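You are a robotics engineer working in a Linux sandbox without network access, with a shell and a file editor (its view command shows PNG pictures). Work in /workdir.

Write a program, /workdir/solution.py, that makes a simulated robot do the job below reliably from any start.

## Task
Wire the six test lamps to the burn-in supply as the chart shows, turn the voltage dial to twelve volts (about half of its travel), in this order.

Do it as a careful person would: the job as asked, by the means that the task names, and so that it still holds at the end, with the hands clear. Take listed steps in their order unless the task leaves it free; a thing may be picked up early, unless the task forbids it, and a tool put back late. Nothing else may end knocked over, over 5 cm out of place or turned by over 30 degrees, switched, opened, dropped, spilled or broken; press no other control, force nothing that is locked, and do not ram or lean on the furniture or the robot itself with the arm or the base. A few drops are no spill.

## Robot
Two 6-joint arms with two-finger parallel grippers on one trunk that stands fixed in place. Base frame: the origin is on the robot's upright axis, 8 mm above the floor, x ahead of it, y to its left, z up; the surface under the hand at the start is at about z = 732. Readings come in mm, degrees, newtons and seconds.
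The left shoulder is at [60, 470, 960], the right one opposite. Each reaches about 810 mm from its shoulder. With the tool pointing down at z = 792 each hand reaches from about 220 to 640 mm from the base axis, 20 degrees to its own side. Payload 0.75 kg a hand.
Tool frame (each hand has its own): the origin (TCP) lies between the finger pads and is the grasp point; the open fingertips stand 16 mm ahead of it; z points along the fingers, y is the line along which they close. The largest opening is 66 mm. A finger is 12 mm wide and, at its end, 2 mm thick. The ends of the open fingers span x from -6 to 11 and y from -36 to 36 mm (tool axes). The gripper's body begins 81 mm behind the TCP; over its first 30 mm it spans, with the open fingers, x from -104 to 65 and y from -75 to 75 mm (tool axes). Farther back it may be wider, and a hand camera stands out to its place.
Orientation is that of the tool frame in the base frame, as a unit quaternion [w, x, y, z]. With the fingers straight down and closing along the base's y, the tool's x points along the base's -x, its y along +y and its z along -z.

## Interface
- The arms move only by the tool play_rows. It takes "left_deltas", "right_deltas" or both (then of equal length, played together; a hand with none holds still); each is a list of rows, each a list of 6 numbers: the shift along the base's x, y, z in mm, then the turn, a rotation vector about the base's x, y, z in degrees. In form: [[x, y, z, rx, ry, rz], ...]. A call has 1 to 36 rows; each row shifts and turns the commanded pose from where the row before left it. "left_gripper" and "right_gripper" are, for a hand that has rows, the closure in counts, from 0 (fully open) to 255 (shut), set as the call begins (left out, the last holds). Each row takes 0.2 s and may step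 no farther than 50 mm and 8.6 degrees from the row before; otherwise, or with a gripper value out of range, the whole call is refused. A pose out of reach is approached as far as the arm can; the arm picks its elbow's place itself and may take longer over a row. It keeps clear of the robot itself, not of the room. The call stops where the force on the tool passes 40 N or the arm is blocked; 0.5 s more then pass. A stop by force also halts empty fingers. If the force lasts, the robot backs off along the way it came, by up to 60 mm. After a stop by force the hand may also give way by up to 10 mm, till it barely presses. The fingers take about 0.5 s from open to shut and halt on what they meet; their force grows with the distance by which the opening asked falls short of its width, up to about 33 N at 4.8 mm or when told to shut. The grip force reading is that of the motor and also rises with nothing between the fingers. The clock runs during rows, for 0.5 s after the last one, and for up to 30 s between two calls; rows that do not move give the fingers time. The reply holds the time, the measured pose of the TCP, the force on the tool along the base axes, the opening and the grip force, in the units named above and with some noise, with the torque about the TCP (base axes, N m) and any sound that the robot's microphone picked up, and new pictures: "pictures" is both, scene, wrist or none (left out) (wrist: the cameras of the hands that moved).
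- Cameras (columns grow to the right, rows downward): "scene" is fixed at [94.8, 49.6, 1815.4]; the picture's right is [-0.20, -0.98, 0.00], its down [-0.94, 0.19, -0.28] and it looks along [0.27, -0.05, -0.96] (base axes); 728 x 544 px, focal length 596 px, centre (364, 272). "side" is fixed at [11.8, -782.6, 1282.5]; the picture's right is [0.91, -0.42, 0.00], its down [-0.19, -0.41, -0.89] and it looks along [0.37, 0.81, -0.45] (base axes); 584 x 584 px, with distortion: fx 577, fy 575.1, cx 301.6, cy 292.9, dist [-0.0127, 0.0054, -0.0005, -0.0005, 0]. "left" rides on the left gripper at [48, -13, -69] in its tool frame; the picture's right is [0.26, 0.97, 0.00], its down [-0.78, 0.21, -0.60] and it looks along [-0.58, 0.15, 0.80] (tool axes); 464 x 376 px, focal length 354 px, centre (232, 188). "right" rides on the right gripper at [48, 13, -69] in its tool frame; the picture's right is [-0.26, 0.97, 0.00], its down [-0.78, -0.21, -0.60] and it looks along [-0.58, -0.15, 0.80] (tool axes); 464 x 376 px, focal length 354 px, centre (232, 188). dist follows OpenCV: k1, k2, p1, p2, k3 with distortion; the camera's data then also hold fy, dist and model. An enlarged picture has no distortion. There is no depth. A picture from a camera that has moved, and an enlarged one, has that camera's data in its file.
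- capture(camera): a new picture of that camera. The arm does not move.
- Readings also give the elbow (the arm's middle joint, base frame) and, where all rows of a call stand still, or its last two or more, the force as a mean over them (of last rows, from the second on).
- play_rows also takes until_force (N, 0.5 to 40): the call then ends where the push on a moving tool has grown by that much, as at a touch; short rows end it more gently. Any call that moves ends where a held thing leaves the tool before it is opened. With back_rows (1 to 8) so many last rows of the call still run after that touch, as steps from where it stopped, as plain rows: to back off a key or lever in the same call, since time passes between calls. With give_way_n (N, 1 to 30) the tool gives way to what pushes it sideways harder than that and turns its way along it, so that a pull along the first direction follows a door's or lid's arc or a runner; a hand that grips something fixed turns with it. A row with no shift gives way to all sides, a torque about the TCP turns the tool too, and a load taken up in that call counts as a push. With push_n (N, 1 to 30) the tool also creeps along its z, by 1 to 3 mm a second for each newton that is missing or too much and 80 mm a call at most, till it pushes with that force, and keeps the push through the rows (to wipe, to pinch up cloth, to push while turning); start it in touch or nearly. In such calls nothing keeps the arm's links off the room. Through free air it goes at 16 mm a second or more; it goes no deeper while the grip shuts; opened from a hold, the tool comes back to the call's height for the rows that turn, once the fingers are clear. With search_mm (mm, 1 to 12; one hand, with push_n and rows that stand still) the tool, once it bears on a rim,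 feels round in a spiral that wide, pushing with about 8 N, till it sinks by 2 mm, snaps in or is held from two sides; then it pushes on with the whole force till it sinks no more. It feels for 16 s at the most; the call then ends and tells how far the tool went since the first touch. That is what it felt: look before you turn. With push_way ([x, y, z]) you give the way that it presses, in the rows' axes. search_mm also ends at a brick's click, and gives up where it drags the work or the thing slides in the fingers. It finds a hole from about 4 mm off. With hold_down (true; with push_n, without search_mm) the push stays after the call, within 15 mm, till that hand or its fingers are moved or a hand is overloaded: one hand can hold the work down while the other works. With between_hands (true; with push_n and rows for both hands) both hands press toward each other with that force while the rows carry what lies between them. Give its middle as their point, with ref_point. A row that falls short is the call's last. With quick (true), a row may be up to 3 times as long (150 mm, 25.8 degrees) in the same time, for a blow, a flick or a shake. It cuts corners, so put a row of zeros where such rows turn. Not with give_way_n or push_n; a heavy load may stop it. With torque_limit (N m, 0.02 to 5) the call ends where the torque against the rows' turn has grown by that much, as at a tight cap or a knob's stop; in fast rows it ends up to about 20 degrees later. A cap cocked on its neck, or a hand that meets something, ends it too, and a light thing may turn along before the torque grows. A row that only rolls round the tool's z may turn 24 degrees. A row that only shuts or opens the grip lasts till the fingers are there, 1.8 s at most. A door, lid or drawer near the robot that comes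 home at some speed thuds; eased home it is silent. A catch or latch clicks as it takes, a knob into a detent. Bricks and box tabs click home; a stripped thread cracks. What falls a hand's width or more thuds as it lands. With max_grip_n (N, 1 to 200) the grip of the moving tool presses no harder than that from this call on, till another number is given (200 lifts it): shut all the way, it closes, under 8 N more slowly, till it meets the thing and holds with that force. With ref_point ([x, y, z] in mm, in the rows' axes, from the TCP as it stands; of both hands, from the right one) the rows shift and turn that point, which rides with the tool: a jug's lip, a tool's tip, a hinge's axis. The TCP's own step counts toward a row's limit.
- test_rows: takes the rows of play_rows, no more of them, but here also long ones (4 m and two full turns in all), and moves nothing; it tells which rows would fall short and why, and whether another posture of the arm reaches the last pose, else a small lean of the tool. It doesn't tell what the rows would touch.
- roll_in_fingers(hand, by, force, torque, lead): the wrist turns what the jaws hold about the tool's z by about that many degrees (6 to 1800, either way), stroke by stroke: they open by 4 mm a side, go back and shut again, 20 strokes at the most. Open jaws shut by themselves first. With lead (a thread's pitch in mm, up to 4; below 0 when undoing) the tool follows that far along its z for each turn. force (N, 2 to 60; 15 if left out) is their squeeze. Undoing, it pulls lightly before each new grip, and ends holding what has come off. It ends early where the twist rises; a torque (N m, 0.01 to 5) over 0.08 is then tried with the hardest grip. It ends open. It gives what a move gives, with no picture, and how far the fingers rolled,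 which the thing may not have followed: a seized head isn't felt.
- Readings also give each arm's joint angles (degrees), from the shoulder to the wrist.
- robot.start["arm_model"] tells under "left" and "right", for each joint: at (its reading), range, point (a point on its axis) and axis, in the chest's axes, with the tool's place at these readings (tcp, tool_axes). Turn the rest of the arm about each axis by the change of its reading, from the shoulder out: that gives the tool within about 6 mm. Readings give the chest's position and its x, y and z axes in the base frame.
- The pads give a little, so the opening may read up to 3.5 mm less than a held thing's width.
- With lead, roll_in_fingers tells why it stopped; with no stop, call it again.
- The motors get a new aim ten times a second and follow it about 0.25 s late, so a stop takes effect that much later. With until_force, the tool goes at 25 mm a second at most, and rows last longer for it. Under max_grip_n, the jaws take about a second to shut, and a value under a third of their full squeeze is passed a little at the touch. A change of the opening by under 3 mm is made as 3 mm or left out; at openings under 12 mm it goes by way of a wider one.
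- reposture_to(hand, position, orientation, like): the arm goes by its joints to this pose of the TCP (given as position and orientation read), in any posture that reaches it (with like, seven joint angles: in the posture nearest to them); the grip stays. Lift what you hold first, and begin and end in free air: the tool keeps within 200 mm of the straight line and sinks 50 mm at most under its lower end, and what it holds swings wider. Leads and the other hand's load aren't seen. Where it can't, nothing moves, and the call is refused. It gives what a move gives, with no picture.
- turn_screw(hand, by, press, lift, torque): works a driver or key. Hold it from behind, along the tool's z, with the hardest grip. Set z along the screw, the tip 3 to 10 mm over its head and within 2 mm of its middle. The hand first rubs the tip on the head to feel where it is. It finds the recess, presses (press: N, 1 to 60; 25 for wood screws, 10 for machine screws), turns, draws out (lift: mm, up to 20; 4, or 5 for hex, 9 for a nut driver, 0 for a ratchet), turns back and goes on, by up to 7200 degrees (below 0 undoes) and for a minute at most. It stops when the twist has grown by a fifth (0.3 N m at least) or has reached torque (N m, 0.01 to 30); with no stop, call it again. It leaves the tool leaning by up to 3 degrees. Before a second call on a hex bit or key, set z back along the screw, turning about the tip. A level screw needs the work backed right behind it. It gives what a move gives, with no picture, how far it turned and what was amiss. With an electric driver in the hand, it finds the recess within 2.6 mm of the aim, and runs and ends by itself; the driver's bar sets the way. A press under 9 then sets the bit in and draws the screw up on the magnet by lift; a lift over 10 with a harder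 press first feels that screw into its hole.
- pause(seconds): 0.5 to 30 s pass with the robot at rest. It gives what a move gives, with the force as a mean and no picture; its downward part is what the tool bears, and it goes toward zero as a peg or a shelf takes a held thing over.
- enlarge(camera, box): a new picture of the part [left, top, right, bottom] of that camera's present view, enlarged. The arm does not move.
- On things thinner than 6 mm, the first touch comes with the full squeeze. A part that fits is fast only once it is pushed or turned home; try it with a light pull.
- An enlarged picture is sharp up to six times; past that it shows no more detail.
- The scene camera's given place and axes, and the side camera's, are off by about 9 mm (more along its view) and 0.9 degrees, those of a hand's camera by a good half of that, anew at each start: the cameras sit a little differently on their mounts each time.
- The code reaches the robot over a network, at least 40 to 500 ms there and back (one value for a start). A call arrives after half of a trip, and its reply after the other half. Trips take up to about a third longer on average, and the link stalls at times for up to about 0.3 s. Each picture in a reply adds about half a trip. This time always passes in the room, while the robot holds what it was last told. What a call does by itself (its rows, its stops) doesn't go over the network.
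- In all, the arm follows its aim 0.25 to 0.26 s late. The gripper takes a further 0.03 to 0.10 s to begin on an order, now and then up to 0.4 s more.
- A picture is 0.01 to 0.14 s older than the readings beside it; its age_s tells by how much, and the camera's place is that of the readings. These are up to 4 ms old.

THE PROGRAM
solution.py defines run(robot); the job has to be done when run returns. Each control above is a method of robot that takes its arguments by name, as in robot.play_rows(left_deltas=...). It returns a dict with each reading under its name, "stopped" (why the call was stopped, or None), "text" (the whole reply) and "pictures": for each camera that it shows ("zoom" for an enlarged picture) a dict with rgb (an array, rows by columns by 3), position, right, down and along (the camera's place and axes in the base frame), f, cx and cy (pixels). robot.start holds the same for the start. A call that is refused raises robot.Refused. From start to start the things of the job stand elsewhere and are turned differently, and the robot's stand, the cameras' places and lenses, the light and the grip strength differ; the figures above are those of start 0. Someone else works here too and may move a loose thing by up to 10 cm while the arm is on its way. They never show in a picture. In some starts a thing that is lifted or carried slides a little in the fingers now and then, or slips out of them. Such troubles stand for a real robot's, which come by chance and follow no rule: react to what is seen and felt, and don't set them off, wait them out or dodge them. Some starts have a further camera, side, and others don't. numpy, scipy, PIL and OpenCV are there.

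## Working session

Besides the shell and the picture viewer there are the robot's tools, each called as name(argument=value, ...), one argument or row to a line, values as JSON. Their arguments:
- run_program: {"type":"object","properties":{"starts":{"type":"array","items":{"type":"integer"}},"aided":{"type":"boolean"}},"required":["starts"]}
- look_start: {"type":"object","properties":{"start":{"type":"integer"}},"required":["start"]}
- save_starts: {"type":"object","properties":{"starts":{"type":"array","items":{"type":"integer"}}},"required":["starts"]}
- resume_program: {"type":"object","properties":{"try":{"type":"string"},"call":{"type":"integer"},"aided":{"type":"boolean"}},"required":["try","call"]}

Start 0 reads:
time_s: 0.0
left_position: [278.6, 81.7, 1057.4]
left_orientation: [-0.004, 0.0, 1.0, 0.006]
left_wrist_force: [-0.6, 0.7, -0.9]
left_wrist_torque: [-0.06, -0.01, 0.0]
left_width: 66.0
left_finger_force: 0.2
left_joint angles: [60.6, 18.1, 0.0, 66.0, 0.1, 96.7, 60.5]
left_elbow: [133.9, 339.0, 1227.0]
right_position: [362.5, -208.4, 1058.3]
right_orientation: [-0.006, -0.001, 1.0, -0.003]
right_wrist_force: [-0.1, 0.0, -1.4]
right_wrist_torque: [0.01, -0.01, 0.01]
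right_width: 66.0
right_finger_force: 0.1
right_joint angles: [40.8, 8.4, 0.0, 79.7, 0.1, 92.7, 40.6]
right_elbow: [137.9, -403.0, 1247.9]
chest position: [-0.1, 0.1, 960.0]
chest axes: [[1.0, 0.0001, 0.0], [-0.0001, 1.0, 0.0], [0.0, 0.0, 1.0]]
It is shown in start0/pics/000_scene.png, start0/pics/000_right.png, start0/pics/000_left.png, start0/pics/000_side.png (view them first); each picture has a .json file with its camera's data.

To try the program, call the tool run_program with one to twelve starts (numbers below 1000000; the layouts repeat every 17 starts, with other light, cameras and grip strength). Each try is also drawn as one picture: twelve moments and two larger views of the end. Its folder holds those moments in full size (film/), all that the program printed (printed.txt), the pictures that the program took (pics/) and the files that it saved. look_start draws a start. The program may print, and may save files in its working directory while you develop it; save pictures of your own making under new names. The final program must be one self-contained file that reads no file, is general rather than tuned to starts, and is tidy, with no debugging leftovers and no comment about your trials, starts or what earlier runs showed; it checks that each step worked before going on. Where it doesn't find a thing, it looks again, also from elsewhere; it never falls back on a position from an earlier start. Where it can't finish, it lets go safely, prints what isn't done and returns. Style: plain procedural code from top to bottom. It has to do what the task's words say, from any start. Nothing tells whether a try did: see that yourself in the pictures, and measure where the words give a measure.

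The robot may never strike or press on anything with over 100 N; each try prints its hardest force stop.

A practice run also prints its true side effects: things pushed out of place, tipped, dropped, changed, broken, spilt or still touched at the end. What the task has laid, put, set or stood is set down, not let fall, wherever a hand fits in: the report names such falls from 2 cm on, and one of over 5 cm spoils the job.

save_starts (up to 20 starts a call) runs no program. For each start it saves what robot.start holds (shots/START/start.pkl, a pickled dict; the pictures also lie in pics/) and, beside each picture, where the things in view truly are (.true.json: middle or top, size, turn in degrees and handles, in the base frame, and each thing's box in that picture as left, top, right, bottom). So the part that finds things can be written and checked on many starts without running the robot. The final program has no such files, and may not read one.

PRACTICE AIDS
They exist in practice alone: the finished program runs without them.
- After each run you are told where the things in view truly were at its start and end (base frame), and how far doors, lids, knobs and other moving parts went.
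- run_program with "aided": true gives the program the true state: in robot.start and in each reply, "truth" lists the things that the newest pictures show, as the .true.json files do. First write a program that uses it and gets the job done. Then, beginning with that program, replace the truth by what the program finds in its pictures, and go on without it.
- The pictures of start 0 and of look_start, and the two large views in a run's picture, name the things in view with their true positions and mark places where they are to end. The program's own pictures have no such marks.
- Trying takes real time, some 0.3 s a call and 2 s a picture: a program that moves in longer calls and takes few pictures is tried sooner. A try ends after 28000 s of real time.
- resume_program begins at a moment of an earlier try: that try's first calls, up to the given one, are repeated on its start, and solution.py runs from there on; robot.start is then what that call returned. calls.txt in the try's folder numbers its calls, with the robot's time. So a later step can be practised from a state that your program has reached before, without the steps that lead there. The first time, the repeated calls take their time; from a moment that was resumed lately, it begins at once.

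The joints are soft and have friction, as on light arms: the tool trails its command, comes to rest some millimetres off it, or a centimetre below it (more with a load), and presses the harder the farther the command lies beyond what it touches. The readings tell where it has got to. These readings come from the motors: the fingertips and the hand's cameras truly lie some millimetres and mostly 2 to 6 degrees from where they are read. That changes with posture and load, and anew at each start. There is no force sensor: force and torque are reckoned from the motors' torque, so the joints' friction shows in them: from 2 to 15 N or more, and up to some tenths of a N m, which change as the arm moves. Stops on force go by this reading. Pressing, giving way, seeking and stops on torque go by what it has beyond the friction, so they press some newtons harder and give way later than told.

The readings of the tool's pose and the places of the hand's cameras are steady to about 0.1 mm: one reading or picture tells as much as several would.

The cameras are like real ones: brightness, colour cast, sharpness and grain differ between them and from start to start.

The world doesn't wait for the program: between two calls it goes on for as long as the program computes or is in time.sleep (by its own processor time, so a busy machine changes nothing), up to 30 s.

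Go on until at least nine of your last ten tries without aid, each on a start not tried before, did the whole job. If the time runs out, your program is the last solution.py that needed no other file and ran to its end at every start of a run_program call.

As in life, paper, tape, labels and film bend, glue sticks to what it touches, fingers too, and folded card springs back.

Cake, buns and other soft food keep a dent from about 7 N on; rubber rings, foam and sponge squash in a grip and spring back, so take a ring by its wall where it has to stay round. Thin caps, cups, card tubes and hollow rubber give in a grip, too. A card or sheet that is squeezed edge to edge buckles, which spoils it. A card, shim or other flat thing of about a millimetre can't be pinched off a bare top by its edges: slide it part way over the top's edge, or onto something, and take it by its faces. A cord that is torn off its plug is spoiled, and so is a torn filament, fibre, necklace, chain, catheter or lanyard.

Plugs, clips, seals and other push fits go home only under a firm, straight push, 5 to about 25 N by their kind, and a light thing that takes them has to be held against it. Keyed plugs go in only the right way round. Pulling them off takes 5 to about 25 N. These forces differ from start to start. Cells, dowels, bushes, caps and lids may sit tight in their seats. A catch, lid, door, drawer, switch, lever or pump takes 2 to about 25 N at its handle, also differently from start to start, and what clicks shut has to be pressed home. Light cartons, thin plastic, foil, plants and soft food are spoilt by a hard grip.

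```bash
cd /workdir; ls -laR . | head -50; cat start0/pics/*.json; nproc; free -g; python3 -V
```

```text
.:
total 16
drwxr-xr-x  4 agent agent 4096 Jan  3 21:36 .
drwxr-xr-x 22 root  root  4096 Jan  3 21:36 ..
drwxr-xr-x  2 agent agent 4096 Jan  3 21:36 pics
drwxr-xr-x  3 agent agent 4096 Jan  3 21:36 start0

./pics:
total 8
drwxr-xr-x 2 agent agent 4096 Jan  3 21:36 .
drwxr-xr-x 4 agent agent 4096 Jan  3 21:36 ..

./start0:
total 12
drwxr-xr-x 3 agent agent 4096 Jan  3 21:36 .
drwxr-xr-x 4 agent agent 4096 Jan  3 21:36 ..
drwxr-xr-x 2 agent agent 4096 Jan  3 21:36 pics

./start0/pics:
total 1604
drwxr-xr-x 2 agent agent   4096 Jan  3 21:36 .
drwxr-xr-x 3 agent agent   4096 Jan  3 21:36 ..
-rw-r--r-- 1 agent agent    195 Jan  1  1970 000_left.json
-rw-r--r-- 1 agent agent 274864 Jan  1  1970 000_left.png
-rw-r--r-- 1 agent agent    194 Jan  1  1970 000_right.json
-rw-r--r-- 1 agent agent 256731 Jan  1  1970 000_right.png
-rw-r--r-- 1 agent agent    193 Jan  1  1970 000_scene.json
-rw-r--r-- 1 agent agent 591736 Jan  1  1970 000_scene.png
-rw-r--r-- 1 agent agent    276 Jan  1  1970 000_side.json
-rw-r--r-- 1 agent agent 486166 Jan  1  1970 000_side.png
{"position": [232.0, 69.4, 1125.9], "right": [-0.2555, 0.9668, 0.0134], "down": [0.7794, 0.1977, 0.5945], "along": [0.5721, 0.1624, -0.8039], "f": 354.4, "cx": 232.0, "cy": 188.0, "age_s": 0.029}{"position": [315.6, -196.3, 1128.8], "right": [0.2547, 0.967, -0.0098], "down": [0.7821, -0.2, 0.5902], "along": [0.5688, -0.158, -0.8072], "f": 354.4, "cx": 232.0, "cy": 188.0, "age_s": 0.049}{"position": [94.8, 49.6, 1815.4], "right": [-0.197, -0.9804, 0.0], "down": [-0.9416, 0.1892, -0.2785], "along": [0.273, -0.0549, -0.9604], "f": 595.5, "cx": 364.0, "cy": 272.0, "age_s": 0.048}{"position": [11.8, -782.6, 1282.5], "right":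 [0.9079, -0.4192, 0.0], "down": [-0.1905, -0.4127, -0.8907], "along": [0.3734, 0.8087, -0.4545], "f": 577.0, "cx": 301.6, "cy": 292.9, "fy": 575.1, "dist": [-0.0127, 0.0054, -0.0005, -0.0005, 0], "model": "radial", "age_s": 0.043}2
               total        used        free      shared  buff/cache   available
Mem:               3           0           3           0           0           3
Swap:              0           0           0
Python 3.13.15
```

View /workdir/start0/pics/000_scene.png

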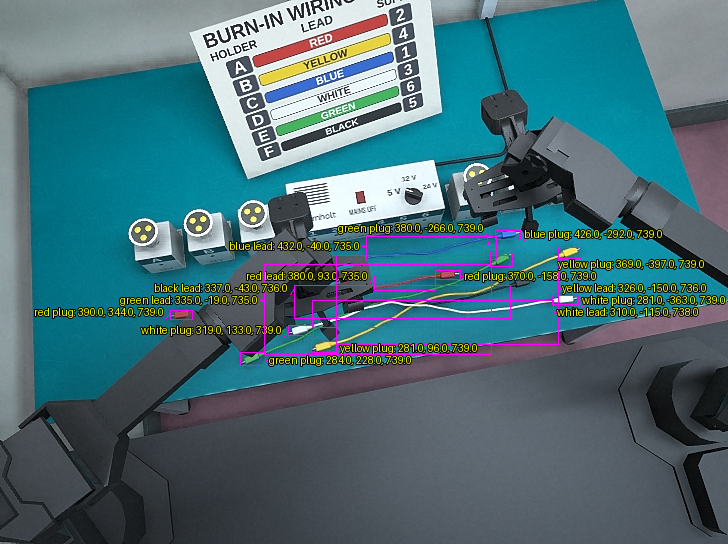

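View /workdir/start0/pics/000_right.png

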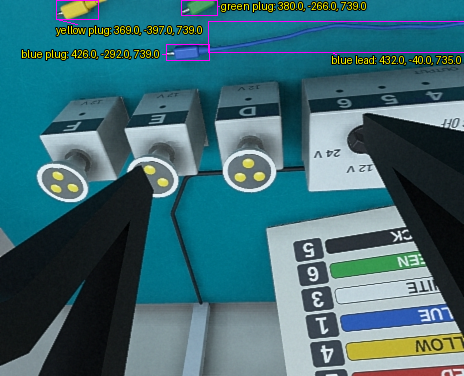

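View /workdir/start0/pics/000_left.png

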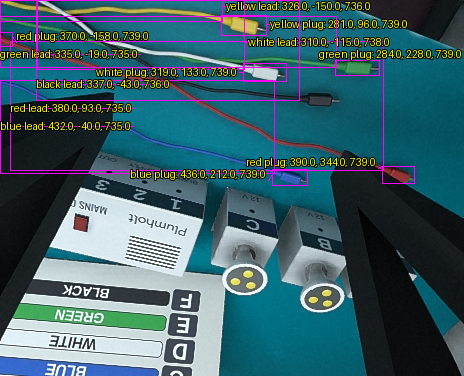

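View /workdir/start0/pics/000_side.png

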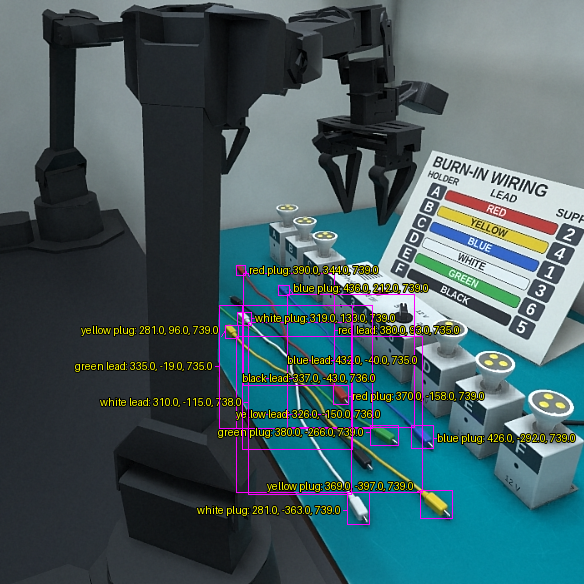

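save_starts(
  starts=[0,1,2,3,4,5,6,7,8,9,10,11,12,13,14,15,16,17,18,19],
)

```text
shots/0: start.pkl, pics/000_scene.true.json, pics/000_right.true.json, pics/000_left.true.json, pics/000_side.true.json
shots/1: start.pkl, pics/000_scene.true.json, pics/000_right.true.json, pics/000_left.true.json, pics/000_side.true.json
shots/2: start.pkl, pics/000_scene.true.json, pics/000_right.true.json, pics/000_left.true.json, pics/000_side.true.json
shots/3: start.pkl, pics/000_scene.true.json, pics/000_right.true.json, pics/000_left.true.json, pics/000_side.true.json
shots/4: start.pkl, pics/000_scene.true.json, pics/000_right.true.json, pics/000_left.true.json, pics/000_side.true.json
shots/5: start.pkl, pics/000_scene.true.json, pics/000_right.true.json, pics/000_left.true.json, pics/000_side.true.json
shots/6: start.pkl, pics/000_scene.true.json, pics/000_right.true.json, pics/000_left.true.json, pics/000_side.true.json
shots/7: start.pkl, pics/000_scene.true.json, pics/000_right.true.json, pics/000_left.true.json, pics/000_side.true.json
shots/8: start.pkl, pics/000_scene.true.json, pics/000_right.true.json, pics/000_left.true.json, pics/000_side.true.json
shots/9: start.pkl, pics/000_scene.true.json, pics/000_right.true.json, pics/000_left.true.json, pics/000_side.true.json
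shots/10: start.pkl, pics/000_scene.true.json, pics/000_right.true.json, pics/000_left.true.json, pics/000_side.true.json
shots/11: start.pkl, pics/000_scene.true.json, pics/000_right.true.json, pics/000_left.true.json, pics/000_side.true.json
shots/12: start.pkl, pics/000_scene.true.json, pics/000_right.true.json, pics/000_left.true.json, pics/000_side.true.json
shots/13: start.pkl, pics/000_scene.true.json, pics/000_right.true.json, pics/000_left.true.json, pics/000_side.true.json
shots/14: start.pkl, pics/000_scene.true.json, pics/000_right.true.json, pics/000_left.true.json, pics/000_side.true.json
shots/15: start.pkl, pics/000_scene.true.json, pics/000_right.true.json, pics/000_left.true.json, pics/000_side.true.json
shots/16: start.pkl, pics/000_scene.true.json, pics/000_right.true.json, pics/000_left.true.json, pics/000_side.true.json
shots/17: start.pkl, pics/000_scene.true.json, pics/000_right.true.json, pics/000_left.true.json, pics/000_side.true.json
shots/18: start.pkl, pics/000_scene.true.json, pics/000_right.true.json, pics/000_left.true.json, pics/000_side.true.json
shots/19: start.pkl, pics/000_scene.true.json, pics/000_right.true.json, pics/000_left.true.json, pics/000_side.true.json
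```

```bash
cd /workdir; ls shots/0/pics; cat shots/0/pics/000_scene.true.json; echo; python3 -c "
import pickle
d=pickle.load(open('shots/0/start.pkl','rb'))
for k,v in d.items():
    if k=='pictures':
        for c,p in v.items(): print(c,{a:(b if a!='rgb' else b.shape) for a,b in p.items()})
    else: print(k,':',v)
"; pip list 2>/dev/null
```

```text
000_left.json
000_left.png
000_left.true.json
000_right.json
000_right.png
000_right.true.json
000_scene.json
000_scene.png
000_scene.true.json
000_side.json
000_side.png
000_side.true.json
{"time_s": 0.0, "things": [{"name": "red lead", "centre": [380.0, 93.0, 735.0], "corners": [[389.0, 322.0, 739.0], [389.0, 322.0, 739.0], [372.0, -136.0, 739.0], [372.0, -136.0, 739.0]], "top_z": 739.0, "box": [374, 275, 435, 290]}, {"name": "red plug", "centre": [390.0, 344.0, 739.0], "size": [13.0, 13.0, 48.0], "yaw": -97.0, "tilt": 90, "foot_top_z": [732.0, 745.0], "box": [170, 310, 192, 319]}, {"name": "red plug", "centre": [370.0, -158.0, 739.0], "size": [13.0, 13.0, 48.0], "yaw": -35.0, "tilt": 90, "foot_top_z": [732.0, 745.0], "box": [435, 270, 460, 279]}, {"name": "yellow lead", "centre": [326.0, -150.0, 736.0], "corners": [[365.0, -376.0, 739.0], [283.0, 75.0, 739.0], [283.0, 75.0, 739.0], [365.0, -376.0, 739.0]], "top_z": 739.0, "box": [336, 255, 558, 344]}, {"name": "yellow plug", "centre": [281.0, 96.0, 739.0], "size": [13.0, 13.0, 48.0], "yaw": -5.0, "tilt": 90, "foot_top_z": [732.0, 745.0], "box": [311, 341, 336, 352]}, {"name": "yellow plug", "centre": [369.0, -397.0, 739.0], "size": [13.0, 13.0, 48.0], "yaw": -101.0, "tilt": 90, "foot_top_z": [732.0, 745.0], "box": [558, 247, 581, 258]}, {"name": "blue lead", "centre": [432.0, -40.0, 735.0], "corners": [[427.0, -270.0, 739.0], [436.0, 190.0, 739.0], [436.0, 190.0, 739.0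], [427.0, -270.0, 739.0]], "top_z": 739.0, "box": [366, 236, 496, 259]}, {"name": "blue plug", "centre": [436.0, 212.0, 739.0], "size": [13.0, 13.0, 48.0], "yaw": -75.0, "tilt": 90, "foot_top_z": [732.0, 745.0]}, {"name": "blue plug", "centre": [426.0, -292.0, 739.0], "size": [13.0, 13.0, 48.0], "yaw": -77.0, "tilt": 90, "foot_top_z": [732.0, 745.0], "box": [495, 230, 520, 239]}, {"name": "white lead", "centre": [310.0, -115.0, 738.0], "corners": [[322.0, 112.0, 739.0], [322.0, 112.0, 739.0], [283.0, -341.0, 739.0], [283.0, -341.0, 739.0]], "top_z": 742.0, "box": [312, 300, 553, 327]}, {"name": "white plug", "centre": [319.0, 133.0, 739.0], "size": [13.0, 13.0, 48.0], "yaw": -84.0, "tilt": 89, "foot_top_z": [732.0, 746.0], "box": [288, 325, 313, 335]}, {"name": "white plug", "centre": [281.0, -363.0, 739.0], "size": [13.0, 13.0, 48.0], "yaw": 175.0, "tilt": 90, "foot_top_z": [732.0, 745.0], "box": [552, 295, 578, 304]}, {"name": "green lead", "centre": [335.0, -19.0, 735.0], "corners": [[374.0, -245.0, 739.0], [289.0, 206.0, 739.0], [289.0, 206.0, 739.0], [374.0, -245.0, 739.0]], "top_z": 739.0, "box": [264, 264, 491, 354]}, {"name": "green plug", "centre": [284.0, 228.0, 739.0], "size": [13.0, 13.0, 48.0], "yaw": -10.0, "tilt": 90, "foot_top_z": [732.0, 745.0], "box": [240, 352, 265, 365]}, {"name": "green plug", "centre": [380.0, -266.0, 739.0], "size": [13.0, 13.0, 48.0], "yaw": -48.0, "tilt": 90, "foot_top_z": [732.0, 745.0], "box": [490, 253, 512, 266]}, {"name": "black lead", "centre": [337.0, -43.0, 736.0], "corners": [[335.0, 183.0, 739.0], [335.0, 183.0, 739.0], [327.0, -271.0, 739.0], [327.0, -271.0, 739.0]], "top_z": 739.0, "box": [294, 285, 510, 318]}]}
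stopped : None
text : time_s: 0.0
left_position: [278.6, 81.7, 1057.4]
left_orientation: [-0.004, 0.0, 1.0, 0.006]
left_wrist_force: [-0.6, 0.7, -0.9]
left_wrist_torque: [-0.06, -0.01, 0.0]
left_width: 66.0
left_finger_force: 0.2
left_joint angles: [60.6, 18.1, 0.0, 66.0, 0.1, 96.7, 60.5]
left_elbow: [133.9, 339.0, 1227.0]
right_position: [362.5, -208.4, 1058.3]
right_orientation: [-0.006, -0.001, 1.0, -0.003]
right_wrist_force: [-0.1, 0.0, -1.4]
right_wrist_torque: [0.01, -0.01, 0.01]
right_width: 66.0
right_finger_force: 0.1
right_joint angles: [40.8, 8.4, 0.0, 79.7, 0.1, 92.7, 40.6]
right_elbow: [137.9, -403.0, 1247.9]
chest position: [-0.1, 0.1, 960.0]
chest axes: [[1.0, 0.0001, 0.0], [-0.0001, 1.0, 0.0], [0.0, 0.0, 1.0]]
time_s : 0.0
left_position : [278.6, 81.7, 1057.4]
left_orientation : [-0.004, 0.0, 1.0, 0.006]
left_wrist_force : [-0.6, 0.7, -0.9]
left_wrist_torque : [-0.06, -0.01, 0.0]
left_width : 66.0
left_finger_force : 0.2
left_joint angles : [60.6, 18.1, 0.0, 66.0, 0.1, 96.7, 60.5]
left_elbow : [133.9, 339.0, 1227.0]
right_position : [362.5, -208.4, 1058.3]
right_orientation : [-0.006, -0.001, 1.0, -0.003]
right_wrist_force : [-0.1, 0.0, -1.4]
right_wrist_torque : [0.01, -0.01, 0.01]
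right_width : 66.0
right_finger_force : 0.1
right_joint angles : [40.8, 8.4, 0.0, 79.7, 0.1, 92.7, 40.6]
right_elbow : [137.9, -403.0, 1247.9]
chest position : [-0.1, 0.1, 960.0]
chest axes : [[1.0, 0.0001, 0.0], [-0.0001, 1.0, 0.0], [0.0, 0.0, 1.0]]
scene {'position': array([  94.8,   49.6, 1815.4]), 'right': array([-0.197 , -0.9804,  0.    ]), 'down': array([-0.9416,  0.1892, -0.2785]), 'along': array([ 0.273 , -0.0549, -0.9604]), 'f': 595.5, 'cx': 364.0, 'cy': 272.0, 'age_s': 0.048, 'rgb': (544, 728, 3)}
right {'position': array([ 315.6, -196.3, 1128.8]), 'right': array([ 0.2547,  0.967 , -0.0098]), 'down': array([ 0.7821, -0.2   ,  0.5902]), 'along': array([ 0.5688, -0.158 , -0.8072]), 'f': 354.4, 'cx': 232.0, 'cy': 188.0, 'age_s': 0.049, 'rgb': (376, 464, 3)}
left {'position': array([ 232. ,   69.4, 1125.9]), 'right': array([-0.2555,  0.9668,  0.0134]), 'down': array([0.7794, 0.1977, 0.5945]), 'along': array([ 0.5721,  0.1624, -0.8039]), 'f': 354.4, 'cx': 232.0, 'cy': 188.0, 'age_s': 0.029, 'rgb': (376, 464, 3)}
side {'position': array([  11.8, -782.6, 1282.5]), 'right': array([ 0.9079, -0.4192,  0.    ]), 'down': array([-0.1905, -0.4127, -0.8907]), 'along': array([ 0.3734,  0.8087, -0.4545]), 'f': 577.0, 'cx': 301.6, 'cy': 292.9, 'fy': 575.1, 'dist': array([-0.0127,  0.0054, -0.0005, -0.0005,  0.    ]), 'model': 'radial', 'age_s': 0.043, 'rgb': (584, 584, 3)}
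arm_model : {'left': {'at': [60.6, 18.14, 0.01, 66.03, 0.05, 96.68, 60.54], 'range': [[-175.0, 175.0], [-104.0, 70.0], [0.0, 0.0], [2.0, 178.0], [-175.0, 175.0], [-105.0, 126.0], [-175.0, 175.0]], 'point': [[60.0, 470.0, -48.1], [60.0, 470.0, 0.0], [60.0, 470.0, 0.0], [133.6, 339.3, 266.6], [231.3, 166.0, 286.9], [280.2, 79.3, 297.1], [279.3, 80.6, 192.3]], 'axis': [[0.0, 0.0, -1.0], [0.8712, 0.4909, 0.0], [0.0, 0.0, 0.0], [0.8712, 0.4909, 0.0], [-0.4884, 0.8667, -0.1017], [0.8712, 0.4909, -0.0009], [0.008, -0.0123, 0.9999]], 'slides': [False, False, False, False, False, False, False], 'tcp': [278.6, 81.8, 97.3], 'tool_axes': [[-1.0, 0.0003, 0.0072], [0.0004, 0.9999, 0.0123], [-0.0072, 0.0123, -0.9999]]}, 'right': {'at': [40.78, 8.41, 0.0, 79.7, 0.13, 92.72, 40.65], 'range': [[-175.0, 175.0], [-104.0, 70.0], [0.0, 0.0], [2.0, 178.0], [-175.0, 175.0], [-105.0, 126.0], [-175.0, 175.0]], 'point': [[60.0, -470.0, -48.0], [60.0, -470.0, 0.0], [60.0, -470.0, 0.0], [137.8, -402.9, 288.1], [289.2, -272.3, 294.7], [364.9, -207.0, 298.0], [363.6, -207.8, 193.3]], 'axis': [[0.0, 0.0, 1.0], [-0.6532, 0.7572, 0.0], [0.0, 0.0, 0.0], [-0.6532, 0.7572, 0.0], [0.7568, 0.6528, 0.0331], [-0.6532, 0.7572, 0.0023], [-0.0123, -0.0076, -0.9999]], 'slides': [False, False, False, False, False, False, False], 'tcp': [362.5, -208.6, 98.3], 'tool_axes': [[-0.9999, -0.0016, 0.0116], [-0.0017, 1.0, -0.0076], [-0.0115, -0.0076, -0.9999]]}}
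```

```bash
cd /workdir; mkdir -p v; python3 -c "
from PIL import Image
for j in range(3):
    M=Image.new('RGB',(728*2,544*3))
    for i in range(6):
        M.paste(Image.open(f'shots/{j*6+i}/pics/000_scene.png'),((i%2)*728,(i//2)*544))
    M.save(f'v/m{j}.png')
"
```

```text
(no output)
```

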